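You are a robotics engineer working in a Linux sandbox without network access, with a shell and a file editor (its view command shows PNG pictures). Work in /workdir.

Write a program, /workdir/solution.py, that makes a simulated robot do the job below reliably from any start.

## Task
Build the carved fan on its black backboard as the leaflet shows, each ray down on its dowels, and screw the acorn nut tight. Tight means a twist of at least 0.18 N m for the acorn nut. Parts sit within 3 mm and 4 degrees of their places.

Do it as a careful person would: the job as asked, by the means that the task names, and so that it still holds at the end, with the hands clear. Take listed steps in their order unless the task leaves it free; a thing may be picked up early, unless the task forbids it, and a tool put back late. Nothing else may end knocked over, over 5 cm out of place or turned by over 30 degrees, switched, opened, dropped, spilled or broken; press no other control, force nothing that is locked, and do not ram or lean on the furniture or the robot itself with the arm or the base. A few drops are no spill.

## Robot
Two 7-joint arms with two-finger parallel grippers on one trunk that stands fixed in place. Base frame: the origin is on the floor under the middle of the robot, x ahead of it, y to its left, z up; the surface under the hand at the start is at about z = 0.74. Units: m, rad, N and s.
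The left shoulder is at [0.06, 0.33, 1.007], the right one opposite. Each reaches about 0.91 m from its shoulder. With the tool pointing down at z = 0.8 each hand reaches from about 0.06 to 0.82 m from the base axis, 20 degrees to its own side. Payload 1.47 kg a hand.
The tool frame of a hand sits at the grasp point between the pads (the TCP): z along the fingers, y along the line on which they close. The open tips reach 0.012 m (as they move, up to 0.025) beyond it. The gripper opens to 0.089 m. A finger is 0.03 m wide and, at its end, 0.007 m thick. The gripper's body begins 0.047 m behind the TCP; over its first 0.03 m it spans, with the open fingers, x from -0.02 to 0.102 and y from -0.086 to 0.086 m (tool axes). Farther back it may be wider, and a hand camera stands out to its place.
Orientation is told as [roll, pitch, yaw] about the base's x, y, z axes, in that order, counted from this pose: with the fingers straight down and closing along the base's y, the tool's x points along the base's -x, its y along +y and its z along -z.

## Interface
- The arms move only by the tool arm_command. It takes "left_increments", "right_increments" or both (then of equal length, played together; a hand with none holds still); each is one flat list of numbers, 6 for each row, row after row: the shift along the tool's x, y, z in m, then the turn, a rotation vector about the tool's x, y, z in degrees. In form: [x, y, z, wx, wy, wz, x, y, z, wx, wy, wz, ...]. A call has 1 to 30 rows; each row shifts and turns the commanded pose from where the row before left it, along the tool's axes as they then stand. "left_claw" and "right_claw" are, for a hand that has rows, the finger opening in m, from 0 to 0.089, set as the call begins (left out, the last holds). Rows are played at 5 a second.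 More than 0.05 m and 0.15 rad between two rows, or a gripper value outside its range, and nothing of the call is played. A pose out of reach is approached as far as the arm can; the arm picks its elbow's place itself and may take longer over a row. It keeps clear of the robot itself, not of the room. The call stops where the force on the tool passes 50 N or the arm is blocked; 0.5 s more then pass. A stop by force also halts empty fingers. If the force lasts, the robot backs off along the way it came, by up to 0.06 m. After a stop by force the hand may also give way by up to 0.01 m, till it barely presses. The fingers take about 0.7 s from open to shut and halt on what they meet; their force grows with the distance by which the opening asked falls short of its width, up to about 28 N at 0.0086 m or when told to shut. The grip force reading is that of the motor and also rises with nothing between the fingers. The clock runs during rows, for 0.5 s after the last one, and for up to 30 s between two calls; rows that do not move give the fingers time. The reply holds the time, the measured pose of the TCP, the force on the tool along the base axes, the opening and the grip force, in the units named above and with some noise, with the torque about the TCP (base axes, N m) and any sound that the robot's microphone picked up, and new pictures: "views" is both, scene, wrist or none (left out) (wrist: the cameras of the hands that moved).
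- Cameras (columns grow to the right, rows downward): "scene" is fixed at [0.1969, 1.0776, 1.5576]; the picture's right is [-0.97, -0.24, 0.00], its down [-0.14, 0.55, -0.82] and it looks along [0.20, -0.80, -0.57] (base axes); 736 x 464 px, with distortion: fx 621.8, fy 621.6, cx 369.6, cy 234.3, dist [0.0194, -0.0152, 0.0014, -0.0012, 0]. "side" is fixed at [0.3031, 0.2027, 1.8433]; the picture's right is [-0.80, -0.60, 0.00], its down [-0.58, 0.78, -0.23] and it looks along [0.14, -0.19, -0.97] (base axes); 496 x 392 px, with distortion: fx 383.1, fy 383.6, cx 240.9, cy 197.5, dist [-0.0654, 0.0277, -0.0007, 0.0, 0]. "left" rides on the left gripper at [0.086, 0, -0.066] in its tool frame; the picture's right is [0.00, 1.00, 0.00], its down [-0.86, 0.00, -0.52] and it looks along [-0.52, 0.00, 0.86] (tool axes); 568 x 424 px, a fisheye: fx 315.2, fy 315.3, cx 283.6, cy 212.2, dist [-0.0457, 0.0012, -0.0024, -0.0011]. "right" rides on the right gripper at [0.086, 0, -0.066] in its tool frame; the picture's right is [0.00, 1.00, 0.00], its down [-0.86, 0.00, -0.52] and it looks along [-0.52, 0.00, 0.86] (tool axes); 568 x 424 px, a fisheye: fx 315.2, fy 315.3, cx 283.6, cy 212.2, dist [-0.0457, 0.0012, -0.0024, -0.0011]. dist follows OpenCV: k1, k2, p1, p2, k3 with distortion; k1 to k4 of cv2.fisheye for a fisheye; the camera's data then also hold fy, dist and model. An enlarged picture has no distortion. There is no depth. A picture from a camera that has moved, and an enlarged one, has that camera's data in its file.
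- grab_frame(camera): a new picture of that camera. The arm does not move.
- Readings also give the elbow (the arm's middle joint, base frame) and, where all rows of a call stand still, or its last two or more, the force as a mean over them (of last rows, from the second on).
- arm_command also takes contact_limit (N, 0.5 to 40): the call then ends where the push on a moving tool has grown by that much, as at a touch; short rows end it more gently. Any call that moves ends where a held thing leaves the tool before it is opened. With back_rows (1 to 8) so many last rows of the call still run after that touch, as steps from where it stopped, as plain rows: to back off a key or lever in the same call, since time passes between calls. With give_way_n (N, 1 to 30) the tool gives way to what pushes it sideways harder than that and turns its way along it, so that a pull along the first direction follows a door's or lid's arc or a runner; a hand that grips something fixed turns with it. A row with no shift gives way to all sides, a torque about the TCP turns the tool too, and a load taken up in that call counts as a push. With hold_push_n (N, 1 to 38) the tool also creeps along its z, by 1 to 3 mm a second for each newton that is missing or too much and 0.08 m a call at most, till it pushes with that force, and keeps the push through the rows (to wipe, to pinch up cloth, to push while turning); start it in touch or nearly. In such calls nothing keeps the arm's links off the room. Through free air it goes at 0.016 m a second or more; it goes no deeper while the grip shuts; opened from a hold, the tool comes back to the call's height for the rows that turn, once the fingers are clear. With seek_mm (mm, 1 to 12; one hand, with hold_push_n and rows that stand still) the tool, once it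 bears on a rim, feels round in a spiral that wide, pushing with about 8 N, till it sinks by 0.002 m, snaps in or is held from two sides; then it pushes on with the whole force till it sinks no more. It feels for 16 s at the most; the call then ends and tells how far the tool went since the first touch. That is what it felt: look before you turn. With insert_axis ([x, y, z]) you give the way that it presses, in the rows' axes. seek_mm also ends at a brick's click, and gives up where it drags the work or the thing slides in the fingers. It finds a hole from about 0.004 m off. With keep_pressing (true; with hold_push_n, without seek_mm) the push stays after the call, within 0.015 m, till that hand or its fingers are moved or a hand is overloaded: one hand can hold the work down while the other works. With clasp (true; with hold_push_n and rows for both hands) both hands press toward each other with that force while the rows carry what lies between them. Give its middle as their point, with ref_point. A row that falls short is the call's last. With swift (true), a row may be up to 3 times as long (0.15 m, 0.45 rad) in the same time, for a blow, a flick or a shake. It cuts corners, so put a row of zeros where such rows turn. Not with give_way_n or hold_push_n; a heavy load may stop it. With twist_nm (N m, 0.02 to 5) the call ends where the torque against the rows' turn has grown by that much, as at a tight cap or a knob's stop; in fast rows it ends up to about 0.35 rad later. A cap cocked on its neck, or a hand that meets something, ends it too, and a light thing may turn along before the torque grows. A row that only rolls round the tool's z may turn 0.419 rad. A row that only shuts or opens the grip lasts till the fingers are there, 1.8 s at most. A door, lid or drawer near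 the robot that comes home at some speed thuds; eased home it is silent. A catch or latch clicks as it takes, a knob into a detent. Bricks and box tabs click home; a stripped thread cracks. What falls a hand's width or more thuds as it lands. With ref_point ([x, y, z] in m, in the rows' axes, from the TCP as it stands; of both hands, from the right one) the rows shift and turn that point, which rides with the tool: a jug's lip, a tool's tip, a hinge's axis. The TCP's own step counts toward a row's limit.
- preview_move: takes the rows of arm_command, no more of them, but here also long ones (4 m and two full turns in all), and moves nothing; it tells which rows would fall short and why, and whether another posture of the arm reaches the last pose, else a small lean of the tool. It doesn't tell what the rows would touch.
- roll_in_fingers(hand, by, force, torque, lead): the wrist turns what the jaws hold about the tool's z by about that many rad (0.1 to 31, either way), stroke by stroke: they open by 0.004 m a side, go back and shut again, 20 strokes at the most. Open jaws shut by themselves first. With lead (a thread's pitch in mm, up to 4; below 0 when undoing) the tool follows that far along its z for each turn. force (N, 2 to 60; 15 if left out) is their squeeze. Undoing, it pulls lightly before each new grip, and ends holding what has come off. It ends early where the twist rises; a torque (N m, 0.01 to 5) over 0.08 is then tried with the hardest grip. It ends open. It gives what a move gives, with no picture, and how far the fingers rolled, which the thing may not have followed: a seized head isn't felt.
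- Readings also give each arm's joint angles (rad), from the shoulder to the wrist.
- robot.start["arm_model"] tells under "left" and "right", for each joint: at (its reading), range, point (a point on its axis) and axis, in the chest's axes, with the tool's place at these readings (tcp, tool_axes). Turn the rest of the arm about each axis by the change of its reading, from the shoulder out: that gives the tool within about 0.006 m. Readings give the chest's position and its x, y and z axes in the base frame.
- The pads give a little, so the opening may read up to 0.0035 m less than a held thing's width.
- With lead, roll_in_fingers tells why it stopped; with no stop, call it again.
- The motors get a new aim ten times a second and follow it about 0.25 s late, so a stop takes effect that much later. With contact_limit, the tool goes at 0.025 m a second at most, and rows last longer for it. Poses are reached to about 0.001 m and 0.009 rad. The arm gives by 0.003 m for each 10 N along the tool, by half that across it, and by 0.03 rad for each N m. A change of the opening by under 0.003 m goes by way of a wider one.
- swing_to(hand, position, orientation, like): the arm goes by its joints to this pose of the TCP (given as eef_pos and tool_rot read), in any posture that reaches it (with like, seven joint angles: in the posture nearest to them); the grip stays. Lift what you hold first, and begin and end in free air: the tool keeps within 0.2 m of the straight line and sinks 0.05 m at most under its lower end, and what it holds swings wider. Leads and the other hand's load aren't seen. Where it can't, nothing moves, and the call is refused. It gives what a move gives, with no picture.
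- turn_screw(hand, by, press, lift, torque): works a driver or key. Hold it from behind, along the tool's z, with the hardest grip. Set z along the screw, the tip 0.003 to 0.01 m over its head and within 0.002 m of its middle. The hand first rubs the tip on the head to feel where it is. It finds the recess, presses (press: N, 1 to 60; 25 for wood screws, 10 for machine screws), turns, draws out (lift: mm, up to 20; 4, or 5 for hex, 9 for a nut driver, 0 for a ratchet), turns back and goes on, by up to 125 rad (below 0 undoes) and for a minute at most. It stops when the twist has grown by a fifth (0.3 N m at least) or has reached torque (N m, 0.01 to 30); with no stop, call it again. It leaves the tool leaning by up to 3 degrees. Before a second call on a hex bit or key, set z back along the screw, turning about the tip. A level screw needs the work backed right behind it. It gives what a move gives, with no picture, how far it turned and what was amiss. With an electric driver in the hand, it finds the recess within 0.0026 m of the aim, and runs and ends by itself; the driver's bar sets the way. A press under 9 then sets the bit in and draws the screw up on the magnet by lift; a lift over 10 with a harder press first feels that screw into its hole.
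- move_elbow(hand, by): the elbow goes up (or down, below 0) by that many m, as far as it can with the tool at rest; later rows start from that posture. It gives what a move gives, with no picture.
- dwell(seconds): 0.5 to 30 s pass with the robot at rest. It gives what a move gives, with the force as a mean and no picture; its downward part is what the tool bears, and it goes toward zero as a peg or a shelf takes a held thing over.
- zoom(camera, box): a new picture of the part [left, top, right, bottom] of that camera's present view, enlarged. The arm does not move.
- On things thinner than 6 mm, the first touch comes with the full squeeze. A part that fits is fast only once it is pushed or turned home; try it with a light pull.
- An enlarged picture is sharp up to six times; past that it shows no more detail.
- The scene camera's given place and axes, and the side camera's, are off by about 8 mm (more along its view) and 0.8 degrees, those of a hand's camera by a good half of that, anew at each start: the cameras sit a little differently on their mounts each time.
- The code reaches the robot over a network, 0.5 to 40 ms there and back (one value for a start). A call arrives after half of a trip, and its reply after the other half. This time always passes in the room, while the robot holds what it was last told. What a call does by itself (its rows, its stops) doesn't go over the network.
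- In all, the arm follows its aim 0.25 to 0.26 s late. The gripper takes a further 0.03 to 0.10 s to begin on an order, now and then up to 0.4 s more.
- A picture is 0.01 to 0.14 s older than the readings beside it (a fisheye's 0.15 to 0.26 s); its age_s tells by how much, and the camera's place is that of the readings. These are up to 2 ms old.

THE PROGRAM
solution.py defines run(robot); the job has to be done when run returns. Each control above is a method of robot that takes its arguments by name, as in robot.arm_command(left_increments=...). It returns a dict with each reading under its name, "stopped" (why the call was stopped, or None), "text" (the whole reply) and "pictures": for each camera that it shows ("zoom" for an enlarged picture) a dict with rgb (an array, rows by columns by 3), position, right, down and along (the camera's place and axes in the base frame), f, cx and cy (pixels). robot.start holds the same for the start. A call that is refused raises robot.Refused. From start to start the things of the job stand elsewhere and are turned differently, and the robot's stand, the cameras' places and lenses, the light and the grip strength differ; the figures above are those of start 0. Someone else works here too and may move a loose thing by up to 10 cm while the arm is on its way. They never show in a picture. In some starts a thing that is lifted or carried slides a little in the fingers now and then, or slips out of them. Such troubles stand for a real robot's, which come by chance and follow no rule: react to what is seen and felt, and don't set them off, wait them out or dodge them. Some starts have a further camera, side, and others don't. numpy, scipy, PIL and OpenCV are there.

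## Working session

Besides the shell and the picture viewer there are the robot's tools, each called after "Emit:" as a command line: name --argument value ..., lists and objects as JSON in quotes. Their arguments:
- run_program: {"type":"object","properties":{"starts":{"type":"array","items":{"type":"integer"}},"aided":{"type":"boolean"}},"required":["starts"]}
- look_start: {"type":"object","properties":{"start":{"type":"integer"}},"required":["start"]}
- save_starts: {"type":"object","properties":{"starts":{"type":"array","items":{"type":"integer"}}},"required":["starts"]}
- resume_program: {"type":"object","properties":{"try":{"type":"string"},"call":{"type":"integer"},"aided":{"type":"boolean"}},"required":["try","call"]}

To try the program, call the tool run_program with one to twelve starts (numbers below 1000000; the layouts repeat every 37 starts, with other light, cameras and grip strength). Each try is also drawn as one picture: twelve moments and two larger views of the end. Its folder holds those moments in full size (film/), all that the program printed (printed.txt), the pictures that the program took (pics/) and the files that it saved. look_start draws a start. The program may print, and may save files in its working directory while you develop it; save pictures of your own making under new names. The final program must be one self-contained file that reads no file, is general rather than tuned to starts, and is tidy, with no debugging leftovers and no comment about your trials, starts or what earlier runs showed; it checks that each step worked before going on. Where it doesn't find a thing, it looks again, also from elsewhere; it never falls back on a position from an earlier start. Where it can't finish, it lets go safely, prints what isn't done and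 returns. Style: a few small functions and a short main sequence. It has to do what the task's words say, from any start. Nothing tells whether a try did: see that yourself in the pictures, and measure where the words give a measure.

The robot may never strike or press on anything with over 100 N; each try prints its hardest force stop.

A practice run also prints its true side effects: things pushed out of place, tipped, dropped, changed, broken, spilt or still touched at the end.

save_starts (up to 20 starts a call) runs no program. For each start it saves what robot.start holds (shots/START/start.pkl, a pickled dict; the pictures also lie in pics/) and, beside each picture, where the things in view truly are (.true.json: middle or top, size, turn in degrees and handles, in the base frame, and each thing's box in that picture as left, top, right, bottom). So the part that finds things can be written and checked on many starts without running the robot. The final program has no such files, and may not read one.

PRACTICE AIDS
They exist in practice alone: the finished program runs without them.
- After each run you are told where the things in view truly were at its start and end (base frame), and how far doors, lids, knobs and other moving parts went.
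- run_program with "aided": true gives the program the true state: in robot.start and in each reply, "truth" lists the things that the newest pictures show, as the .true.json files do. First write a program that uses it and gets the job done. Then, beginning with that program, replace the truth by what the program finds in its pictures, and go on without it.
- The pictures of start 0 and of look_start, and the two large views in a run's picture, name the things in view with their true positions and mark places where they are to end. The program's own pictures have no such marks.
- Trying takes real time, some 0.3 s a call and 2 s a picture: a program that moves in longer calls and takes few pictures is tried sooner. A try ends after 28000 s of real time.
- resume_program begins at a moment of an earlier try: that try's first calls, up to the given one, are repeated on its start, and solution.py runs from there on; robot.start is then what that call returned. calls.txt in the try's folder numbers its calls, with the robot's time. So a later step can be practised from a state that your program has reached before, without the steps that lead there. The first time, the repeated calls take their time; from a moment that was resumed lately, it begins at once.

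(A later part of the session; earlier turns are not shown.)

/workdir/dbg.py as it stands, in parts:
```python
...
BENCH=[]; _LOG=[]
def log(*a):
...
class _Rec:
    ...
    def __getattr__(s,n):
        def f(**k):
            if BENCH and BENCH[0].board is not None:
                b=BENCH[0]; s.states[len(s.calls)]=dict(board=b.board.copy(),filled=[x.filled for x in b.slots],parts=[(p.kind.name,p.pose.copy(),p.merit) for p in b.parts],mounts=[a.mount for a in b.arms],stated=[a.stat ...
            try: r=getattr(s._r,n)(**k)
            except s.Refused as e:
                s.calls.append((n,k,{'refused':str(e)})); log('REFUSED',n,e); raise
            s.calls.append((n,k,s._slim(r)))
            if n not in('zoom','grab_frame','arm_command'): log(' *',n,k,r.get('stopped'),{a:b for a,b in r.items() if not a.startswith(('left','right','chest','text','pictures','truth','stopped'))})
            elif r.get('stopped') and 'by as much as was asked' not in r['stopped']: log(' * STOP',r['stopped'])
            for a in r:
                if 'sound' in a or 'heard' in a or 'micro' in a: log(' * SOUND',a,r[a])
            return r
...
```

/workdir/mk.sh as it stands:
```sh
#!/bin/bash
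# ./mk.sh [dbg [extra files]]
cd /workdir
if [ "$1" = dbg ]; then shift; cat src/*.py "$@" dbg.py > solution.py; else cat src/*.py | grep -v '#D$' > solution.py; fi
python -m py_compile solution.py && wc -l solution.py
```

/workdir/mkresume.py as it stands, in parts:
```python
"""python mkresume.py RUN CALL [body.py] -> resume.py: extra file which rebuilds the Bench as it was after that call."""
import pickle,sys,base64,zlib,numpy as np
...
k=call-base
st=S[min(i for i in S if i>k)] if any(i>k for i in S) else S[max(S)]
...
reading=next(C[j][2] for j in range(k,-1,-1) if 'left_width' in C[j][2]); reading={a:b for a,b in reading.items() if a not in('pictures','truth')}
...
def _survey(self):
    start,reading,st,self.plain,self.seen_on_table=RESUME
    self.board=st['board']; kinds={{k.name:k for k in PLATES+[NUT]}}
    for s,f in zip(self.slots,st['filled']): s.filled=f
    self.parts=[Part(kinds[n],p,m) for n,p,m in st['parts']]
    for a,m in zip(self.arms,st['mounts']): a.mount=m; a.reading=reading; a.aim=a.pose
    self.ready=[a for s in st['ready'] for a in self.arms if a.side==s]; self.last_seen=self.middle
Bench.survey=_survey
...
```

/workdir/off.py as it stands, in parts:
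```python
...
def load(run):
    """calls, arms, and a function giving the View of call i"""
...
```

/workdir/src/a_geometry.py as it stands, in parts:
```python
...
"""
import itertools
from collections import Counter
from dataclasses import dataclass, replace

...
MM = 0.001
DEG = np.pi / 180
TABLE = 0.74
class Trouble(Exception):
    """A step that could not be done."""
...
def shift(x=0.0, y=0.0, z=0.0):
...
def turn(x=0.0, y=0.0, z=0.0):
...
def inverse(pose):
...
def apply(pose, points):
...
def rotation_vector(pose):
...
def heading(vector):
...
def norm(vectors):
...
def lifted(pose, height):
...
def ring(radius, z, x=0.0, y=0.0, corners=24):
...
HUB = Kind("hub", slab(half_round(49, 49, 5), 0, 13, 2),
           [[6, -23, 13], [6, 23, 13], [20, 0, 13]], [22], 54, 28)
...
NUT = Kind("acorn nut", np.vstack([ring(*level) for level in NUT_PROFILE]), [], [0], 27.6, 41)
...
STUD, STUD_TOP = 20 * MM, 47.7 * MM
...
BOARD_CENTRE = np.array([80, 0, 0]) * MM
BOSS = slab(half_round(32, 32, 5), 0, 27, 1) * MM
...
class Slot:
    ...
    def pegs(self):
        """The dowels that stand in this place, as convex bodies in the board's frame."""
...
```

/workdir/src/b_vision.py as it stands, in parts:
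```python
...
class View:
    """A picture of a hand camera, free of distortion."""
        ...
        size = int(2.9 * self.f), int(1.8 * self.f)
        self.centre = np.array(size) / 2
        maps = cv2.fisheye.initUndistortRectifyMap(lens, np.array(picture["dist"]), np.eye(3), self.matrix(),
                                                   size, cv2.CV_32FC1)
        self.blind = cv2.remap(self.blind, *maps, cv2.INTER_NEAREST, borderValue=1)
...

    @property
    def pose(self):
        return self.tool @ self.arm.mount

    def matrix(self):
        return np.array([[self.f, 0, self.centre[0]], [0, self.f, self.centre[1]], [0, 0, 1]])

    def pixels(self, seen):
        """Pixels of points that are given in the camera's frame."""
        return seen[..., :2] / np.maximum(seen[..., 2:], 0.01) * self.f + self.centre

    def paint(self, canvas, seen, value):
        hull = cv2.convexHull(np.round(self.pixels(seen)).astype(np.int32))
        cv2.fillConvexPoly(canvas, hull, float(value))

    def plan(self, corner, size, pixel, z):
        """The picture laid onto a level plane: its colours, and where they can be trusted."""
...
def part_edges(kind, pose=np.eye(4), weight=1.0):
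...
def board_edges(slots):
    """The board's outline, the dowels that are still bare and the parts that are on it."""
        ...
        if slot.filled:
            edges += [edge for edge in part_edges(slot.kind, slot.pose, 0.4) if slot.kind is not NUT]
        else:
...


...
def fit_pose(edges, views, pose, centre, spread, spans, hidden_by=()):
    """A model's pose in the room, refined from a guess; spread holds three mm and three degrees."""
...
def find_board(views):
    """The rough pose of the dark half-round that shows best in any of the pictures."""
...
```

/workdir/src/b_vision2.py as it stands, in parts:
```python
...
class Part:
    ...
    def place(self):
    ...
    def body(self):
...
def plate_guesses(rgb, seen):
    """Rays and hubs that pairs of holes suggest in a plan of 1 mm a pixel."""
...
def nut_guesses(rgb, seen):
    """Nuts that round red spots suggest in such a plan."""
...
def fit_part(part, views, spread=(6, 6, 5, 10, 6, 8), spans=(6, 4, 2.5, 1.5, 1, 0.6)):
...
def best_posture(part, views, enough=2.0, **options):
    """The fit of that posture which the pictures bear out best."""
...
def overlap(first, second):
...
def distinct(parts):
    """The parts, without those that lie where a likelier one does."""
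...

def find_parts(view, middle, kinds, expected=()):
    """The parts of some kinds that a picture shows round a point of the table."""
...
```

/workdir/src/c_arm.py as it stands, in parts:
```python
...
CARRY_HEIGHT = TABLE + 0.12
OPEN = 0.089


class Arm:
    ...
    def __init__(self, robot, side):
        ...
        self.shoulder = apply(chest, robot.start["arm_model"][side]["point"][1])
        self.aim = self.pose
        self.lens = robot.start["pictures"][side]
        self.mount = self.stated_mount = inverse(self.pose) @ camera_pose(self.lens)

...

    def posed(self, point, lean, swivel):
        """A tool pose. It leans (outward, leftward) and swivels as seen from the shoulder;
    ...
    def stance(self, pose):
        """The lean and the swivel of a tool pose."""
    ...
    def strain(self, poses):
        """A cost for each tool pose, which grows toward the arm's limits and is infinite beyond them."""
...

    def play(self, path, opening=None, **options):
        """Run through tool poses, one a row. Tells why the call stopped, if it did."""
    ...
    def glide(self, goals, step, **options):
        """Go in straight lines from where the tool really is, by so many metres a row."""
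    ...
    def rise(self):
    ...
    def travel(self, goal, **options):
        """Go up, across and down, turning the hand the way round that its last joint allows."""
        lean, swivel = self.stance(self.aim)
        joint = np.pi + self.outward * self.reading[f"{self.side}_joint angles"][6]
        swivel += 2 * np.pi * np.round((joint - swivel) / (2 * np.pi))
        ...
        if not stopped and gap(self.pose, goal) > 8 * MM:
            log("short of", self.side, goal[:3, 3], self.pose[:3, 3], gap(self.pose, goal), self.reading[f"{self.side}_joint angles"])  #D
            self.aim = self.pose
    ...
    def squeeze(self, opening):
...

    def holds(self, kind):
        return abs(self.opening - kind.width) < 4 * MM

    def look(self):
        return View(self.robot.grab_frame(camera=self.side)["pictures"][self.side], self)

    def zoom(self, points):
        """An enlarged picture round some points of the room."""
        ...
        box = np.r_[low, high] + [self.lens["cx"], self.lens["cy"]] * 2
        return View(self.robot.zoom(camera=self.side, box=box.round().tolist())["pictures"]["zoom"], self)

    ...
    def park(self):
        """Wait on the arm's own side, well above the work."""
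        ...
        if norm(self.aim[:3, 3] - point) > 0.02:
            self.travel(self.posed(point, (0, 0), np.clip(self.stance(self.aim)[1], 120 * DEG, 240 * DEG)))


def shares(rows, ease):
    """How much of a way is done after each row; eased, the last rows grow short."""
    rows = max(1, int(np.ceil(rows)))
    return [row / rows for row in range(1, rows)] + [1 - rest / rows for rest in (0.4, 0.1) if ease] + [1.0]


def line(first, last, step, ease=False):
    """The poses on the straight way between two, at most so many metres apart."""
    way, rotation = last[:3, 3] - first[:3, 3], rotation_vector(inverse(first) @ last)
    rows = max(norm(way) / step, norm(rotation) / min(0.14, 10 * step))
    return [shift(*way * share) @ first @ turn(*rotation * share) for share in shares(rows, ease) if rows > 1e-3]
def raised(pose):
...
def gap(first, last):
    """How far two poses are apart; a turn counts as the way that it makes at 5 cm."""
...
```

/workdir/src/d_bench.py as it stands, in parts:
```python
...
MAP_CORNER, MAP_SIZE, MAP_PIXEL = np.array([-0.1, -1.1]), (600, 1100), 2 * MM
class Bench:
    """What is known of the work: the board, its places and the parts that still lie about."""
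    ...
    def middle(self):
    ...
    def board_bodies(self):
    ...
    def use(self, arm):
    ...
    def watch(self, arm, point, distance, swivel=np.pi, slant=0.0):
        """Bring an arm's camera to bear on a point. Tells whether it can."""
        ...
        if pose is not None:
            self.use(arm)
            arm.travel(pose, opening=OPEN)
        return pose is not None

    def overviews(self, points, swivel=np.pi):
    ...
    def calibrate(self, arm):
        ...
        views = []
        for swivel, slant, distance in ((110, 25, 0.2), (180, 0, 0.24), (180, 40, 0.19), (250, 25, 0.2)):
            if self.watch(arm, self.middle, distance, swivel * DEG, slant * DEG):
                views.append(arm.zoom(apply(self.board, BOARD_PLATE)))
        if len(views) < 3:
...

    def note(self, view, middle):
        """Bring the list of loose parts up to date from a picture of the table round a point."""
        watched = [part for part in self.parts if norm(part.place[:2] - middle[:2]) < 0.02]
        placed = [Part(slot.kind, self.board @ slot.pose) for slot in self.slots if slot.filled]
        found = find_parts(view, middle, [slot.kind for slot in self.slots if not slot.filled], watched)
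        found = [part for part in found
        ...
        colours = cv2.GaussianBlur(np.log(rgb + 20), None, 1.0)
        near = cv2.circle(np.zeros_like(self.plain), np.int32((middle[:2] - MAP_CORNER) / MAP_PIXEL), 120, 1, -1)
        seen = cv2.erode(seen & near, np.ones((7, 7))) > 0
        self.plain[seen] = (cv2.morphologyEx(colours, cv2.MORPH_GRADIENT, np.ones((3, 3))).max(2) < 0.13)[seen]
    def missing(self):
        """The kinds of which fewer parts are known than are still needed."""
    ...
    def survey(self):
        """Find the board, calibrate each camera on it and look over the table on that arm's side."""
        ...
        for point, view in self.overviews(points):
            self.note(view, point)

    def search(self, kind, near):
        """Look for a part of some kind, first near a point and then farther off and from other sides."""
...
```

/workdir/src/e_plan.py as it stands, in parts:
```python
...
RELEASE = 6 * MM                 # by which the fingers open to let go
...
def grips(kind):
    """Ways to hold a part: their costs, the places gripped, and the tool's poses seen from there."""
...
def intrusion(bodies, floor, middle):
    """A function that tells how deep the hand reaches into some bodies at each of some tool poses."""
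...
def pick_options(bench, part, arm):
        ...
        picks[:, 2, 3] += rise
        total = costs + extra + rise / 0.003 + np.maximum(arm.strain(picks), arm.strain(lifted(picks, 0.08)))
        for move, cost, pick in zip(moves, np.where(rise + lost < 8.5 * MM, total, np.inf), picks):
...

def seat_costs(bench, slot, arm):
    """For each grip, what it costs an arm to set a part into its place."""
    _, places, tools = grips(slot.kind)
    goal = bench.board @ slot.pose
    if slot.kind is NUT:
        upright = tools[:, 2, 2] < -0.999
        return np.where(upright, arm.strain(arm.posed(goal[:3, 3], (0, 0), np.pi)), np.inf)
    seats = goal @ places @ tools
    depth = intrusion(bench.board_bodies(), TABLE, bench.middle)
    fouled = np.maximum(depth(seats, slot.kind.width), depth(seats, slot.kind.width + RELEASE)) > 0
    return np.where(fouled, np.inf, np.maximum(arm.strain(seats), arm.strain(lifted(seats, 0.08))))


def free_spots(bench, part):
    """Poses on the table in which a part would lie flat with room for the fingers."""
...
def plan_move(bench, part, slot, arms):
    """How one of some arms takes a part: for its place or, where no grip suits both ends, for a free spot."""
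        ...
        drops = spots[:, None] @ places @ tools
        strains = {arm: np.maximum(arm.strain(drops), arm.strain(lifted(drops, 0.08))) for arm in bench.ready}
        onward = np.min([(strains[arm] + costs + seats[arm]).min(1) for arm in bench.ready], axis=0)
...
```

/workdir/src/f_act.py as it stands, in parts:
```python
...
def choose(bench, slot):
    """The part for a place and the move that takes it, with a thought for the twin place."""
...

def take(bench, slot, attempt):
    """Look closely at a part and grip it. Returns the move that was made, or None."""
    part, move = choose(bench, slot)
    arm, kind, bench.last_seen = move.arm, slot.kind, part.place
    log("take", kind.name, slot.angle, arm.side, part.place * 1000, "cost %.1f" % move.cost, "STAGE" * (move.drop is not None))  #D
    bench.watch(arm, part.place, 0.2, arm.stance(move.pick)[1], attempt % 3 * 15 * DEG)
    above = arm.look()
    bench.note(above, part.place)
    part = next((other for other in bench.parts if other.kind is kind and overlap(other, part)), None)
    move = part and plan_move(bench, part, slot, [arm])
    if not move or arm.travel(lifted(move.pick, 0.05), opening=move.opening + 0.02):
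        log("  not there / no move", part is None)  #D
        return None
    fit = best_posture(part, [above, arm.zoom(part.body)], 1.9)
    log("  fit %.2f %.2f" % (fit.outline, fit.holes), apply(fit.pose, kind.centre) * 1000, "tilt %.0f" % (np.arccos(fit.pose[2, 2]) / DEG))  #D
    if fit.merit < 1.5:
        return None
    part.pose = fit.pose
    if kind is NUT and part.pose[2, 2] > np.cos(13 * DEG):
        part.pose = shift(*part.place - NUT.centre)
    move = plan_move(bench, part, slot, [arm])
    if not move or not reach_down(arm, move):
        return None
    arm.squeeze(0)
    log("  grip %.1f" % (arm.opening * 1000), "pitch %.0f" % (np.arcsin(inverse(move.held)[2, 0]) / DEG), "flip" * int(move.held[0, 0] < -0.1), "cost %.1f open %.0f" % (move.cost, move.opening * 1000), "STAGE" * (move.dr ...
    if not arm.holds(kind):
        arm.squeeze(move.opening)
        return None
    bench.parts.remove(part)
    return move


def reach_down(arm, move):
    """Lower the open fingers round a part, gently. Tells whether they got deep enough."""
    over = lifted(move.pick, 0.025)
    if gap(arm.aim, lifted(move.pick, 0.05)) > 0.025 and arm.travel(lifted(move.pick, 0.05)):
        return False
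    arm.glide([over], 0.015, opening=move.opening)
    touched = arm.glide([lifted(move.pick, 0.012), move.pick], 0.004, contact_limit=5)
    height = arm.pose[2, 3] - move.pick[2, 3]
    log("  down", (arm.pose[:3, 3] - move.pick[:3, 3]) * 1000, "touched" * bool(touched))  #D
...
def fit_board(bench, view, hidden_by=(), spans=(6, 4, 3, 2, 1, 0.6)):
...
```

```bash
cd /workdir; . env.sh; python - <<'E'
p='src/a_geometry.py'; s=open(p).read()
s=s.replace("import itertools\n","import itertools\nimport time\n")
open(p,'w').write(s)

p='src/b_vision.py'; s=open(p).read()
s=s.replace("edges += [edge for edge in part_edges(slot.kind, slot.pose, 0.4) if slot.kind is not NUT]","edges += part_edges(slot.kind, slot.pose, 0.4)[:1]")
open(p,'w').write(s)

p='src/b_vision2.py'; s=open(p).read()
a=s.index("def find_parts")
s=s[:a]+'''def find_parts(view, middle, kinds, expected, heights):
    """The parts of some kinds that a picture shows round a point, at about some heights over the table."""
    corner, guesses, found = middle[:2] - 0.25, list(expected), []
    for height in heights:
        rgb, seen = view.plan(corner, (500, 500), MM, TABLE + height + 0.014)
        guesses += [Part(guess.kind, shift(*corner, TABLE + height) @ guess.pose)
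                    for guess in plate_guesses(rgb, seen) + nut_guesses(rgb, seen) if guess.kind in kinds]
    for guess in guesses:
        if not any(other.merit > 1.85 and overlap(guess, other) for other in found):
            fit = best_posture(guess, [view], 1.85, spans=(6, 4, 2.5, 1.5, 1))
            if fit.good and fit.merit > (1.85 if guess.kind is NUT else 1.4):
                found.append(Part(guess.kind, fit.pose, fit.merit))
    return distinct(found)


'''
open(p,'w').write(s)

p='src/c_arm.py'; s=open(p).read()
s=s.replace('''        self.aim = self.pose
        self.lens''','''        self.aim = self.pose
        self.load = None             # the part in the fingers, with its pose in the tool's frame
        self.lens''')
s=s.replace('''    def posed(self, point''','''    @property
    def joints(self):
        return self.reading[f"{self.side}_joint angles"]

    @property
    def holding(self):
        return self.load is not None and abs(self.opening - self.load.kind.width) < 4 * MM

    def load_bodies(self):
        return [apply(self.pose, self.load.body)] if self.load else []

    def posed(self, point''')
s=s.replace('self.reading[f"{self.side}_joint angles"][6]','self.joints[6]').replace('gap(self.pose, goal), self.reading[f"{self.side}_joint angles"])','gap(self.pose, goal), self.joints)')
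s=s.replace('''    def holds(self, kind):
        return abs(self.opening - kind.width) < 4 * MM

    def look(self):
''','''    def look(self):
        time.sleep(SETTLING)
''')
s=s.replace('''        return View(self.robot.zoom(''','''        time.sleep(SETTLING)
        return View(self.robot.zoom(''')
s=s.replace("OPEN = 0.089\n","OPEN = 0.089\nSETTLING = 0.4                   # seconds till a picture shows the arm at rest\n")
s=s.replace('''240 * DEG)))

''','''240 * DEG)))

    def unwind(self):
        """Swing back to the plain posture if the elbow has wandered toward the joints' stops."""
        if abs(self.joints[2]) > 0.75 and not self.load:
            self.park()
            like = [-self.outward * heading(self.pose[:3, 3] - self.shoulder), self.joints[1], 0, self.joints[3],
                    0, self.joints[5], self.outward * (self.stance(self.pose)[1] - np.pi)]
            self.reading = self.robot.swing_to(hand=self.side, position=self.reading[f"{self.side}_eef_pos"],
                                               orientation=self.reading[f"{self.side}_tool_rot"], like=like)
            self.aim = self.pose

''')
open(p,'w').write(s)

p='src/d_bench.py'; s=open(p).read()
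s=s.replace('''            self.use(arm)
            arm.travel(pose, opening=OPEN)''','''            self.use(arm)
            arm.rise()
            arm.unwind()
            arm.travel(pose, opening=None if arm.load else OPEN)''')
s=s.replace('''        for swivel, slant, distance in ((110, 25, 0.2), (180, 0, 0.24), (180, 40, 0.19), (250, 25, 0.2)):
            if self.watch(arm, self.middle, distance, swivel * DEG, slant * DEG):
''','''        for swivel, slant, aside in ((110, 25, 0), (180, 5, 0.09), (180, 40, 0), (180, 5, -0.09), (250, 25, 0)):
            point = self.middle + apply(turn(z=heading(self.middle - arm.shoulder)), [0, aside, 0])
            if self.watch(arm, point, 0.21, swivel * DEG, slant * DEG):
''')
s=s.replace('''    def note(self, view, middle):
        """Bring the list of loose parts up to date from a picture of the table round a point."""
        watched = [part for part in self.parts if norm(part.place[:2] - middle[:2]) < 0.02]
''','''    def fit_board(self, view, hidden_by, guess=None, wide=False):
        """The board's pose from one picture. If the fit is good, its place on the table is kept."""
        spread, spans = (4, 4, 1, 0.2, 0.2, 2), (6, 4, 3, 2, 1, 0.6)
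        if wide:
            spread, spans = (20, 20, 1, 0.2, 0.2, 6), (20, 12, 8, 5, 3, 3, 2, 1, 0.6)
        fit = fit_pose(board_edges(self.slots), [view], self.board if guess is None else guess, BOARD_CENTRE,
                       spread, spans, hidden_by)
        if fit.good:
            self.board = shift(*fit.pose[:2, 3], self.board[2, 3]) @ turn(z=heading(fit.pose[:2, 0]))
        return fit

    def follow_board(self, arm):
        """Find the board anew from farther off, in case that it has moved."""
        for swivel, aside in ((180, 0), (140, 0.1), (220, -0.1)):
            if self.watch(arm, self.middle + [0, aside, 0], 0.28, swivel * DEG):
                view = arm.zoom(ring(0.22, *self.middle[[2, 0, 1]]))
                for guess in (self.board, find_board([view])[1]):
                    fit = self.fit_board(view, arm.load_bodies(), guess, wide=True)
                    log("  follow board %.2f %d" % (fit.outline, fit.count), fit.change * ([1000] * 3 + [1 / DEG] * 3))  #D
                    if fit.good:
                        return
        raise Trouble("the backboard was lost from sight")

    def note(self, view, middle, heights=(0.006,)):
        """Bring the list of loose parts up to date from a picture of the table round a point."""
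        watched = [part for part in self.parts if norm(part.place[:2] - middle[:2]) < 0.02]
        near = [part for part in self.parts if norm(part.place[:2] - middle[:2]) < 0.1]
''')
s=s.replace("if not slot.filled], watched)","if not slot.filled], near, heights)")
s=s.replace('''        near = cv2.circle(np.zeros_like(self.plain), np.int32((middle[:2] - MAP_CORNER) / MAP_PIXEL), 120, 1, -1)
        seen = cv2.erode(seen & near,''','''        disc = cv2.circle(np.zeros_like(self.plain), np.int32((middle[:2] - MAP_CORNER) / MAP_PIXEL), 120, 1, -1)
        seen = cv2.erode(seen & disc,''')
s=s.replace('''                self.note(view, point)
                if any(''','''                self.note(view, point, (0.006, 0.028, 0.048) if norm(point - self.middle) < 0.3 else (0.006,))
                log("  search", kind.name, point, [(p.kind.name, p.place * 1000, round(p.merit, 2)) for p in self.parts if p.kind is kind])  #D
                if any(''')
open(p,'w').write(s)

p='src/f_act.py'; s=open(p).read()
a=s.index("def take(")
s=s[:a]+'''def take(bench, slot, attempt):
    """Look closely at a part and grip it. Returns the move that was made, or None."""
    part, move = choose(bench, slot)
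    arm, kind, bench.last_seen = move.arm, slot.kind, part.place
    log("take", kind.name, slot.angle, arm.side, part.place * 1000, "cost %.1f" % move.cost, "STAGE" * (move.drop is not None))  #D
    bench.watch(arm, part.place, 0.2, arm.stance(move.pick)[1], attempt % 3 * 15 * DEG)
    above = arm.zoom(ring(0.1, *part.place[[2, 0, 1]]))
    bench.note(above, part.place)
    part = next((other for other in bench.parts if other.kind is kind and overlap(other, part)), None)
    move = part and plan_move(bench, part, slot, [arm])
    if not move or arm.travel(lifted(move.pick, 0.05), opening=move.opening + 0.02):
        log("  not there / no move", part is None)  #D
        return None
    fit = best_posture(part, [above, arm.zoom(part.body)], 1.9)
    log("  fit %.2f %.2f" % (fit.outline, fit.holes), apply(fit.pose, kind.centre) * 1000, "tilt %.0f" % (np.arccos(fit.pose[2, 2]) / DEG))  #D
    if fit.merit < 1.5:
        return None
    part.pose = fit.pose
    if kind is NUT and part.pose[2, 2] > np.cos(13 * DEG):
        part.pose = shift(*part.place - NUT.centre)
    move = plan_move(bench, part, slot, [arm])
    if not move or not reach_down(arm, move):
        return None
    arm.squeeze(0)
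    arm.load = Part(kind, move.held)
    log("  grip %.1f" % (arm.opening * 1000), "pitch %.0f" % (np.arcsin(inverse(move.held)[2, 0]) / DEG), "flip" * int(move.held[0, 0] < -0.1), "cost %.1f open %.0f" % (move.cost, move.opening * 1000), "STAGE" * (move.drop is not None))  #D
    if not arm.holding:
        let_go(arm, move.opening)
        return None
    bench.parts.remove(part)
    return move


def reach_down(arm, move):
    """Lower the open fingers round a part, gently. Tells whether they got deep enough."""
    if gap(arm.aim, lifted(move.pick, 0.05)) > 0.025 and arm.travel(lifted(move.pick, 0.05)):
        return False
    arm.glide([lifted(move.pick, 0.025)], 0.015, opening=move.opening)
    touched = arm.glide([lifted(move.pick, 0.012), move.pick], 0.004, contact_limit=5)
    height = arm.pose[2, 3] - move.pick[2, 3]
    log("  down", (arm.pose[:3, 3] - move.pick[:3, 3]) * 1000, "touched" * bool(touched))  #D
    if touched and height < 6 * MM:
        arm.play([lifted(arm.aim, 1.5 * MM)])
    return height < 6 * MM


def let_go(arm, opening):
    arm.squeeze(min(opening, OPEN))
    arm.load = None


def put_down(bench, arm, drop):
    """Lay the held part on the table, to be taken anew; if it has slipped out, note where."""
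    if arm.holding:
        drop = resting_pose(bench, arm) if drop is None else drop
        if not arm.travel(lifted(drop, 0.03)):
            arm.glide([lifted(drop, -0.01)], 0.003, contact_limit=3)
    part = Part(arm.load.kind, arm.pose @ arm.load.pose, 1.0)
    log("  put down" if arm.holding else "  LOST", part.place * 1000, arm.opening)  #D
    bench.last_seen = part.place
    if arm.holding:
        bench.parts.append(part)
    let_go(arm, part.kind.width + (0.016 if arm.holding else 0))


def sight(bench, arm, slot):
    """Measure the held part and the board in one picture. Returns the tool's pose for seating it, or None."""
    kind, held = slot.kind, arm.load.pose
    view = arm.zoom(np.vstack([*arm.load_bodies(), apply(bench.board @ slot.pose, kind.solid), apply(bench.board, BOSS)]))
    fits = [fit_pose(part_edges(kind, held), [view], arm.pose, np.array([0, 0, 0.018]), (5, 1.5, 3, 1.5, 6, 4), spans)
            for spans in ((4, 2.5, 1.5, 1, 0.6), (12, 8, 5, 4, 2.5, 1.5, 1, 0.6))]
    part = max(fits, key=lambda fit: fit.merit)
    log("  sight part %.2f %.2f" % (part.outline, part.holes), part.change * ([1000] * 3 + [1 / DEG] * 3))  #D
    if not part.good:
        return None
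    arm.load.pose = inverse(arm.pose) @ part.pose @ held
    board = bench.fit_board(view, arm.load_bodies())
    log("        board %.2f %d" % (board.outline, board.count), board.change * ([1000] * 3 + [1 / DEG] * 3))  #D
    if not board.good:
        bench.follow_board(arm)
        return None
    return board.pose @ slot.pose @ inverse(arm.load.pose)


def line_up(arm, slot, goal):
    """Bring the holes just over their dowels' tips. Tells whether the way there was free."""
    tips = STUD_TOP if slot.kind in (HUB, NUT) else max(body[:, 2].max() for body in slot.pegs())
    over = lifted(goal, tips - slot.kind.level + 3 * MM)
    holes = apply(arm.load.pose, [*slot.kind.holes, slot.kind.centre])
    if arm.glide([lifted(goal, arm.pose[2, 3] - goal[2, 3]), over], 0.005, contact_limit=4):
        return False
    for _ in range(3):
        log("   aim %.2f" % (1000 * norm((apply(arm.pose, holes) - apply(over, holes))[:, :2]).max()))  #D
        if norm((apply(arm.pose, holes) - apply(over, holes))[:, :2]).max() > 0.9 * MM:
            arm.glide([over], 0.001)
        else:
            break
    return True


def lower(arm, goal):
    """Move straight down till the part bears. Returns how far above its seat it is then."""
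    for limit in (5, 10):
        depth = arm.pose[2, 3] - goal[2, 3] + 3 * MM
        arm.play(line(arm.aim, lifted(arm.aim, -depth), 0.002), contact_limit=limit)
        height = arm.pose[2, 3] - goal[2, 3]
        log("  lowered", (arm.pose[:3, 3] - goal[:3, 3]) * 1000, rotation_vector(arm.pose @ inverse(goal)) / DEG, arm.reading[f"{arm.side}_wrist_force"], arm.reading[f"{arm.side}_wrist_torque"])  #D
        if not 1.5 * MM < height < 7 * MM:
            break
    return height


def seat(bench, arm, slot):
    """Set the held part onto its dowels, feeling about if they don't take it. Tells whether it went down."""
    for x, y in ((0, 0), (0, 0), (0, 0), (1.3, 0), (-1.3, 0), (0, 1.3), (0, -1.3)):
        hover = lifted(bench.board @ slot.pose @ inverse(arm.load.pose), STUD_TOP - slot.kind.level + 0.01)
        if gap(arm.aim, hover) < 0.06:
            arm.glide([lifted(arm.pose, max(hover[2, 3] - arm.pose[2, 3], 0)), hover], 0.006)
        else:
            arm.travel(hover)
        goal = sight(bench, arm, slot) if arm.holding else None
        if not arm.holding or goal is not None and not suits(bench, arm, goal):
            return False
        if goal is not None and line_up(arm, slot, goal @ shift(x * MM, y * MM)) and lower(arm, goal) < 2.5 * MM:
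            return arm.holding
    return False


def inspect(bench, arm, slot):
    """Let go, draw back and tell whether the part lies in its place; if it lies amiss, note it as loose."""
    let_go(arm, arm.opening + RELEASE)
    arm.glide([lifted(arm.pose, 0.045)], 0.012)
    back = -0.04 * arm.aim[:2, 0]
    arm.glide([shift(*back) @ raised(arm.aim)], 0.02, opening=OPEN)
    part = Part(slot.kind, bench.board @ slot.pose)
    view = arm.zoom(np.vstack([part.body, apply(bench.board, BOSS)]))
    fit = fit_part(part, [view], (2, 2, 4, 3, 3, 2), (4, 2.5, 1.5, 1, 0.6))
    board = bench.fit_board(view, [apply(fit.pose, slot.kind.solid)])
    off = apply(inverse(board.pose @ slot.pose) @ fit.pose, slot.kind.holes) - slot.kind.holes
    log("  inspect %.2f %.2f board %.2f %d" % (fit.outline, fit.holes, board.outline, board.count), off.ravel() * 1000, board.change * ([1000] * 3 + [1 / DEG] * 3))  #D
    bench.last_seen = part.place
    return fit.outline > 0.5 and norm(off).max() < 3 * MM


def fill(bench, slot):
    """Fetch a part and set it into its place, as often as it takes."""
    for attempt in range(10):
        if not any(part.kind is slot.kind for part in bench.parts):
            bench.search(slot.kind, bench.last_seen)
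        move = take(bench, slot, attempt)
        if move and move.drop is None and seat(bench, move.arm, slot):
            slot.filled = inspect(bench, move.arm, slot)
            if slot.filled:
                return
        elif move:
            put_down(bench, move.arm, move.drop)
    raise Trouble(f"the {slot.kind.name} could not be set in its place")


def run(robot):
    bench = Bench(robot)
    BENCH.append(bench)  #D
    try:
        bench.survey()
        log("survey: missing", [kind.name for kind in bench.missing()], len(bench.parts))  #D
        for slot in bench.slots[:-1]:
            if not slot.filled:
                fill(bench, slot)
    except Trouble as trouble:
        print(f"Not done: {trouble}.")


'''
open(p,'w').write(s)

p='src/e_plan.py'; s=open(p).read()
s=s.replace('''def seat_costs(bench, slot, arm):
    """For each grip, what it costs an arm to set a part into its place."""
    _, places, tools = grips(slot.kind)
    goal = bench.board @ slot.pose
    if slot.kind is NUT:
        upright = tools[:, 2, 2] < -0.999
        return np.where(upright, arm.strain(arm.posed(goal[:3, 3], (0, 0), np.pi)), np.inf)
    seats = goal @ places @ tools
    depth = intrusion(bench.board_bodies(), TABLE, bench.middle)
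    fouled = np.maximum(depth(seats, slot.kind.width), depth(seats, slot.kind.width + RELEASE)) > 0
    return np.where(fouled, np.inf, np.maximum(arm.strain(seats), arm.strain(lifted(seats, 0.08))))
''','''def fouling(bench, seats, width):
    """How deep the fingers reach into what is on the board, shut and letting go, at each of some tool poses."""
    depth = intrusion(bench.board_bodies(), TABLE, bench.middle)
    return np.maximum(depth(seats, width), depth(seats, width + RELEASE))


def seat_costs(bench, slot, arm):
    """For each grip, what it costs an arm to set a part into its place."""
    _, places, tools = grips(slot.kind)
    goal = bench.board @ slot.pose
    if slot.kind is NUT:
        upright = tools[:, 2, 2] < -0.999
        return np.where(upright, arm.strain(arm.posed(goal[:3, 3], (0, 0), np.pi)), np.inf)
    seats = goal @ places @ tools
    return np.where(fouling(bench, seats, slot.kind.width) > 0, np.inf, arm.column_strain(seats))


def suits(bench, arm, seat):
    """Whether the part can go down to its place as it now sits in the fingers."""
    log("   fouling %.1f strain %.2f" % (1000 * fouling(bench, seat[None], arm.opening)[0], arm.strain(seat)))  #D
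    return fouling(bench, seat[None], arm.opening)[0] < 2 * MM


def resting_pose(bench, arm):
    """The tool's pose that lays the held part flat on a free spot near by."""
    drops = free_spots(bench, arm.load) @ inverse(arm.load.pose)
    costs = arm.column_strain(drops) + norm(drops[:, :3, 3] - arm.pose[:3, 3])
    if not np.isfinite(costs).any():
        raise Trouble(f"there is no room to put the {arm.load.kind.name} down")
    return drops[costs.argmin()]
''')
s=s.replace("np.maximum(arm.strain(picks), arm.strain(lifted(picks, 0.08)))","arm.column_strain(picks)").replace("np.maximum(arm.strain(drops), arm.strain(lifted(drops, 0.08)))","arm.column_strain(drops)")
open(p,'w').write(s)
p='src/c_arm.py'; s=open(p).read()
s=s.replace('''    def play(self, path''','''    def column_strain(self, poses):
        """The same for tool poses that are reached from above."""
        return np.maximum(self.strain(poses), self.strain(lifted(poses, 0.08)))

    def play(self, path''')
s=s.replace("0, self.joints[5], self.outward * (self.stance(self.pose)[1] - np.pi)]","0, self.joints[5], self.outward * (self.stance(self.pose)[1] - np.pi)]").replace("like=like)","like=np.array(like).tolist())")
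open(p,'w').write(s)
p='dbg.py'; s=open(p).read()
s=s.replace("ready=[a.side for a in b.ready])","ready=[a.side for a in b.ready],loads=[a.load and (a.load.kind.name,a.load.pose.copy()) for a in b.arms])")
s=s.replace("log(' *',n,k,r.get","log(' *',n,k if n!='swing_to' else k['hand'],r.get")
open(p,'w').write(s)
p='mkresume.py'; s=open(p).read()
s=s.replace("    self.ready=[a for","    for a,l in zip(self.arms,st.get('loads',[None,None])): a.load=l and Part(kinds[l[0]],l[1])\n    self.ready=[a for")
open(p,'w').write(s)
E
./mk.sh dbg
```

```text
1296 solution.py
```

Emit:
run_program --starts '[8,0,9,24]'

```text
start 8: the program ran to its end; ended at 591 s after 288 calls; force stops 0; side effects: none; picture: runs/014_start8/film.png
truly, at the start (base frame, m): half-round backboard middle [0.61, -0.02, 0.774], turned -90.0 degrees; shortest walnut ray middle [0.633, 0.177, 0.756], turned 0.0 degrees; short walnut ray middle [0.64, 0.299, 0.756], turned 0.0 degrees; long walnut ray middle [0.487, 0.238, 0.756], turned 0.0 degrees; longest walnut ray middle [0.494, 0.36, 0.756], turned 0.0 degrees; long walnut ray middle [0.487, 0.299, 0.756], turned 0.0 degrees; short walnut ray middle [0.444, 0.136, 0.754], turned 95.0 degrees; shortest walnut ray middle [0.633, 0.238, 0.756], turned 0.0 degrees; short lime ray middle [0.643, -0.29, 0.756], turned 13.0 degrees; middle cherry ray middle [0.429, -0.032, 0.747], turned 122.0 degrees; long lime ray middle [0.478, -0.403, 0.756], turned 0.0 degrees; long lime ray middle [0.478, -0.341, 0.756], turned 0.0 degrees; middle cherry ray middle [0.471, -0.279, 0.756], turned 0.0 degrees; short lime ray middle [0.604, -0.217, 0.756], turned 0.0 degrees; half-round hub middle [0.555, -0.527, 0.746], turned -40.0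 degrees; acorn nut middle [0.629, -0.372, 0.765], turned 89.0 degrees
truly, at the end (base frame, m): half-round backboard middle [0.61, -0.02, 0.774], turned -90.0 degrees; shortest walnut ray middle [0.538, -0.111, 0.767], turned -78.0 degrees; short walnut ray middle [0.58, 0.059, 0.767], turned 52.0 degrees; long walnut ray middle [0.614, -0.066, 0.767], turned -26.0 degrees; longest walnut ray middle [0.632, -0.02, 0.767], turned 0.0 degrees; long walnut ray middle [0.614, 0.028, 0.767], turned 26.0 degrees; short walnut ray middle [0.58, -0.099, 0.767], turned -52.0 degrees; shortest walnut ray middle [0.537, 0.071, 0.767], turned 78.0 degrees; short lime ray middle [0.554, 0.059, 0.781], turned 65.0 degrees; middle cherry ray middle [0.59, 0.039, 0.781], turned 41.0 degrees; long lime ray middle [0.615, -0.042, 0.781], turned -13.0 degrees; long lime ray middle [0.616, 0.003, 0.781], turned 15.0 degrees; middle cherry ray middle [0.59, -0.079, 0.781], turned -40.0 degrees; short lime ray middle [0.554, -0.098, 0.781], turned -67.0 degrees; half-round hub middle [0.54, -0.02, 0.795], turned -89.0 degrees; acorn nut middle [0.629, -0.372, 0.765], turned 89.0 degrees
real 1045 cpu 85

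start 0: the program ran to its end; ended at 616 s after 302 calls; force stops 0; side effects: none; picture: runs/014_start0/film.png
truly, at the start (base frame, m): half-round backboard middle [0.559, 0.03, 0.774], turned -90.0 degrees; shortest walnut ray middle [0.583, 0.227, 0.756], turned 0.0 degrees; short walnut ray middle [0.686, 0.304, 0.751], turned 99.0 degrees; long walnut ray middle [0.437, 0.288, 0.756], turned 0.0 degrees; longest walnut ray middle [0.444, 0.41, 0.756], turned 0.0 degrees; long walnut ray middle [0.437, 0.349, 0.756], turned 0.0 degrees; short walnut ray middle [0.384, 0.089, 0.747], turned -122.0 degrees; shortest walnut ray middle [0.582, 0.317, 0.756], turned 23.0 degrees; short lime ray middle [0.719, -0.313, 0.747], turned 158.0 degrees; middle cherry ray middle [0.365, -0.118, 0.753], turned -42.0 degrees; long lime ray middle [0.536, -0.469, 0.747], turned 25.0 degrees; long lime ray middle [0.384, -0.379, 0.756], turned -65.0 degrees; middle cherry ray middle [0.478, -0.317, 0.756], turned -101.0 degrees; short lime ray middle [0.604, -0.214, 0.756], turned -23.0 degrees; half-round hub middle [0.598, -0.322, 0.755], turned -90.0 degrees; acorn nut middle [0.473, -0.155, 0.765], turned -179.0 degrees
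truly, at the end (base frame, m): half-round backboard middle [0.56, 0.03, 0.774], turned -90.0 degrees; shortest walnut ray middle [0.487, 0.122, 0.767], turned 78.0 degrees; short walnut ray middle [0.529, -0.049, 0.767], turned -52.0 degrees; long walnut ray middle [0.564, 0.078, 0.767], turned 26.0 degrees; longest walnut ray middle [0.582, 0.03, 0.767], turned 0.0 degrees; long walnut ray middle [0.564, -0.016, 0.767], turned -26.0 degrees; short walnut ray middle [0.53, 0.109, 0.767], turned 52.0 degrees; shortest walnut ray middle [0.488, -0.061, 0.767], turned -79.0 degrees; short lime ray middle [0.505, -0.048, 0.781], turned -64.0 degrees; middle cherry ray middle [0.541, 0.089, 0.781], turned 39.0 degrees; long lime ray middle [0.566, 0.008, 0.781], turned -13.0 degrees; long lime ray middle [0.566, 0.052, 0.781], turned 13.0 degrees; middle cherry ray middle [0.54, -0.028, 0.781], turned -39.0 degrees; short lime ray middle [0.504, 0.108, 0.781], turned 65.0 degrees; half-round hub middle [0.491, 0.03, 0.795], turned -90.0 degrees; acorn nut middle [0.473, -0.155, 0.765], turned -179.0 degrees
real 1067 cpu 88

start 9: the program ran to its end; ended at 712 s after 334 calls; force stops 0; side effects: none; picture: runs/014_start9/film.png
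truly, at the start (base frame, m): half-round backboard middle [0.71, -0.07, 0.774], turned -90.0 degrees; shortest walnut ray middle [0.733, 0.127, 0.756], turned 0.0 degrees; short walnut ray middle [0.758, 0.283, 0.756], turned -83.0 degrees; long walnut ray middle [0.49, 0.149, 0.747], turned -84.0 degrees; longest walnut ray middle [0.576, 0.296, 0.756], turned 3.0 degrees; long walnut ray middle [0.587, 0.249, 0.756], turned 0.0 degrees; short walnut ray middle [0.552, 0.059, 0.752], turned 98.0 degrees; shortest walnut ray middle [0.733, 0.188, 0.756], turned 0.0 degrees; short lime ray middle [0.696, -0.337, 0.756], turned 1.0 degrees; middle cherry ray middle [0.563, -0.276, 0.756], turned 1.0 degrees; long lime ray middle [0.57, -0.494, 0.756], turned 132.0 degrees; long lime ray middle [0.571, -0.4, 0.756], turned 1.0 degrees; middle cherry ray middle [0.563, -0.338, 0.756], turned 1.0 degrees; short lime ray middle [0.535, -0.099, 0.747], turned -54.0 degrees; half-round hub middle [0.749, -0.425, 0.755], turned 7.0 degrees; acorn nut middle [0.832, -0.326, 0.756], turned 51.0 degrees
truly, at the end (base frame, m): half-round backboard middle [0.71, -0.07, 0.774], turned -90.0 degrees; shortest walnut ray middle [0.638, -0.161, 0.767], turned -78.0 degrees; short walnut ray middle [0.68, 0.009, 0.767], turned 52.0 degrees; long walnut ray middle [0.715, -0.022, 0.767], turned 26.0 degrees; longest walnut ray middle [0.732, -0.069, 0.767], turned 0.0 degrees; long walnut ray middle [0.714, -0.117, 0.767], turned -26.0 degrees; short walnut ray middle [0.679, -0.148, 0.767], turned -52.0 degrees; shortest walnut ray middle [0.638, 0.021, 0.767], turned 78.0 degrees; short lime ray middle [0.655, 0.008, 0.781], turned 65.0 degrees; middle cherry ray middle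 [0.69, -0.011, 0.781], turned 39.0 degrees; long lime ray middle [0.716, -0.092, 0.781], turned -13.0 degrees; long lime ray middle [0.716, -0.047, 0.781], turned 14.0 degrees; middle cherry ray middle [0.69, -0.129, 0.781], turned -39.0 degrees; short lime ray middle [0.654, -0.148, 0.781], turned -65.0 degrees; half-round hub middle [0.64, -0.069, 0.795], turned -90.0 degrees; acorn nut middle [0.832, -0.326, 0.756], turned 51.0 degrees
real 1150 cpu 114

start 24: the program ran to its end; ended at 625 s after 302 calls; force stops 0; side effects: none; picture: runs/014_start24/film.png
truly, at the start (base frame, m): half-round backboard middle [0.559, 0.08, 0.774], turned -90.0 degrees; shortest walnut ray middle [0.583, 0.277, 0.756], turned 0.0 degrees; short walnut ray middle [0.642, 0.407, 0.756], turned 161.0 degrees; long walnut ray middle [0.347, 0.129, 0.747], turned -78.0 degrees; longest walnut ray middle [0.444, 0.46, 0.756], turned 0.0 degrees; long walnut ray middle [0.437, 0.399, 0.756], turned 0.0 degrees; short walnut ray middle [0.43, 0.277, 0.756], turned 0.0 degrees; shortest walnut ray middle [0.583, 0.338, 0.756], turned 0.0 degrees; short lime ray middle [0.554, -0.179, 0.756], turned 0.0 degrees; middle cherry ray middle [0.421, -0.117, 0.756], turned 0.0 degrees; long lime ray middle [0.43, -0.397, 0.747], turned 169.0 degrees; long lime ray middle [0.429, -0.288, 0.756], turned 79.0 degrees; middle cherry ray middle [0.421, -0.179, 0.756], turned 0.0 degrees; short lime ray middle [0.554, -0.117, 0.756], turned 0.0 degrees; half-round hub middle [0.693, -0.199, 0.746], turned -100.0 degrees; acorn nut middle [0.365, -0.023, 0.756], turned 0.0 degrees
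truly, at the end (base frame, m): half-round backboard middle [0.559, 0.08, 0.774], turned -90.0 degrees; shortest walnut ray middle [0.488, -0.011, 0.767], turned -79.0 degrees; short walnut ray middle [0.53, 0.16, 0.767], turned 52.0 degrees; long walnut ray middle [0.564, 0.033, 0.767], turned -26.0 degrees; longest walnut ray middle [0.582, 0.08, 0.767], turned 0.0 degrees; long walnut ray middle [0.564, 0.127, 0.767], turned 26.0 degrees; short walnut ray middle [0.53, 0.001, 0.767], turned -52.0 degrees; shortest walnut ray middle [0.487, 0.172, 0.767], turned 78.0 degrees; short lime ray middle [0.504, 0.159, 0.781], turned 67.0 degrees; middle cherry ray middle [0.54, 0.021, 0.781], turned -39.0 degrees; long lime ray middle [0.566, 0.103, 0.781], turned 13.0 degrees; long lime ray middle [0.566, 0.058, 0.781], turned -13.0 degrees; middle cherry ray middle [0.54, 0.139, 0.781], turned 41.0 degrees; short lime ray middle [0.504, 0.002, 0.781], turned -65.0 degrees; half-round hub middle [0.49, 0.081, 0.795], turned -90.0 degrees; acorn nut middle [0.365, -0.023, 0.756], turned 0.0 degrees
real 1052 cpu 91
```

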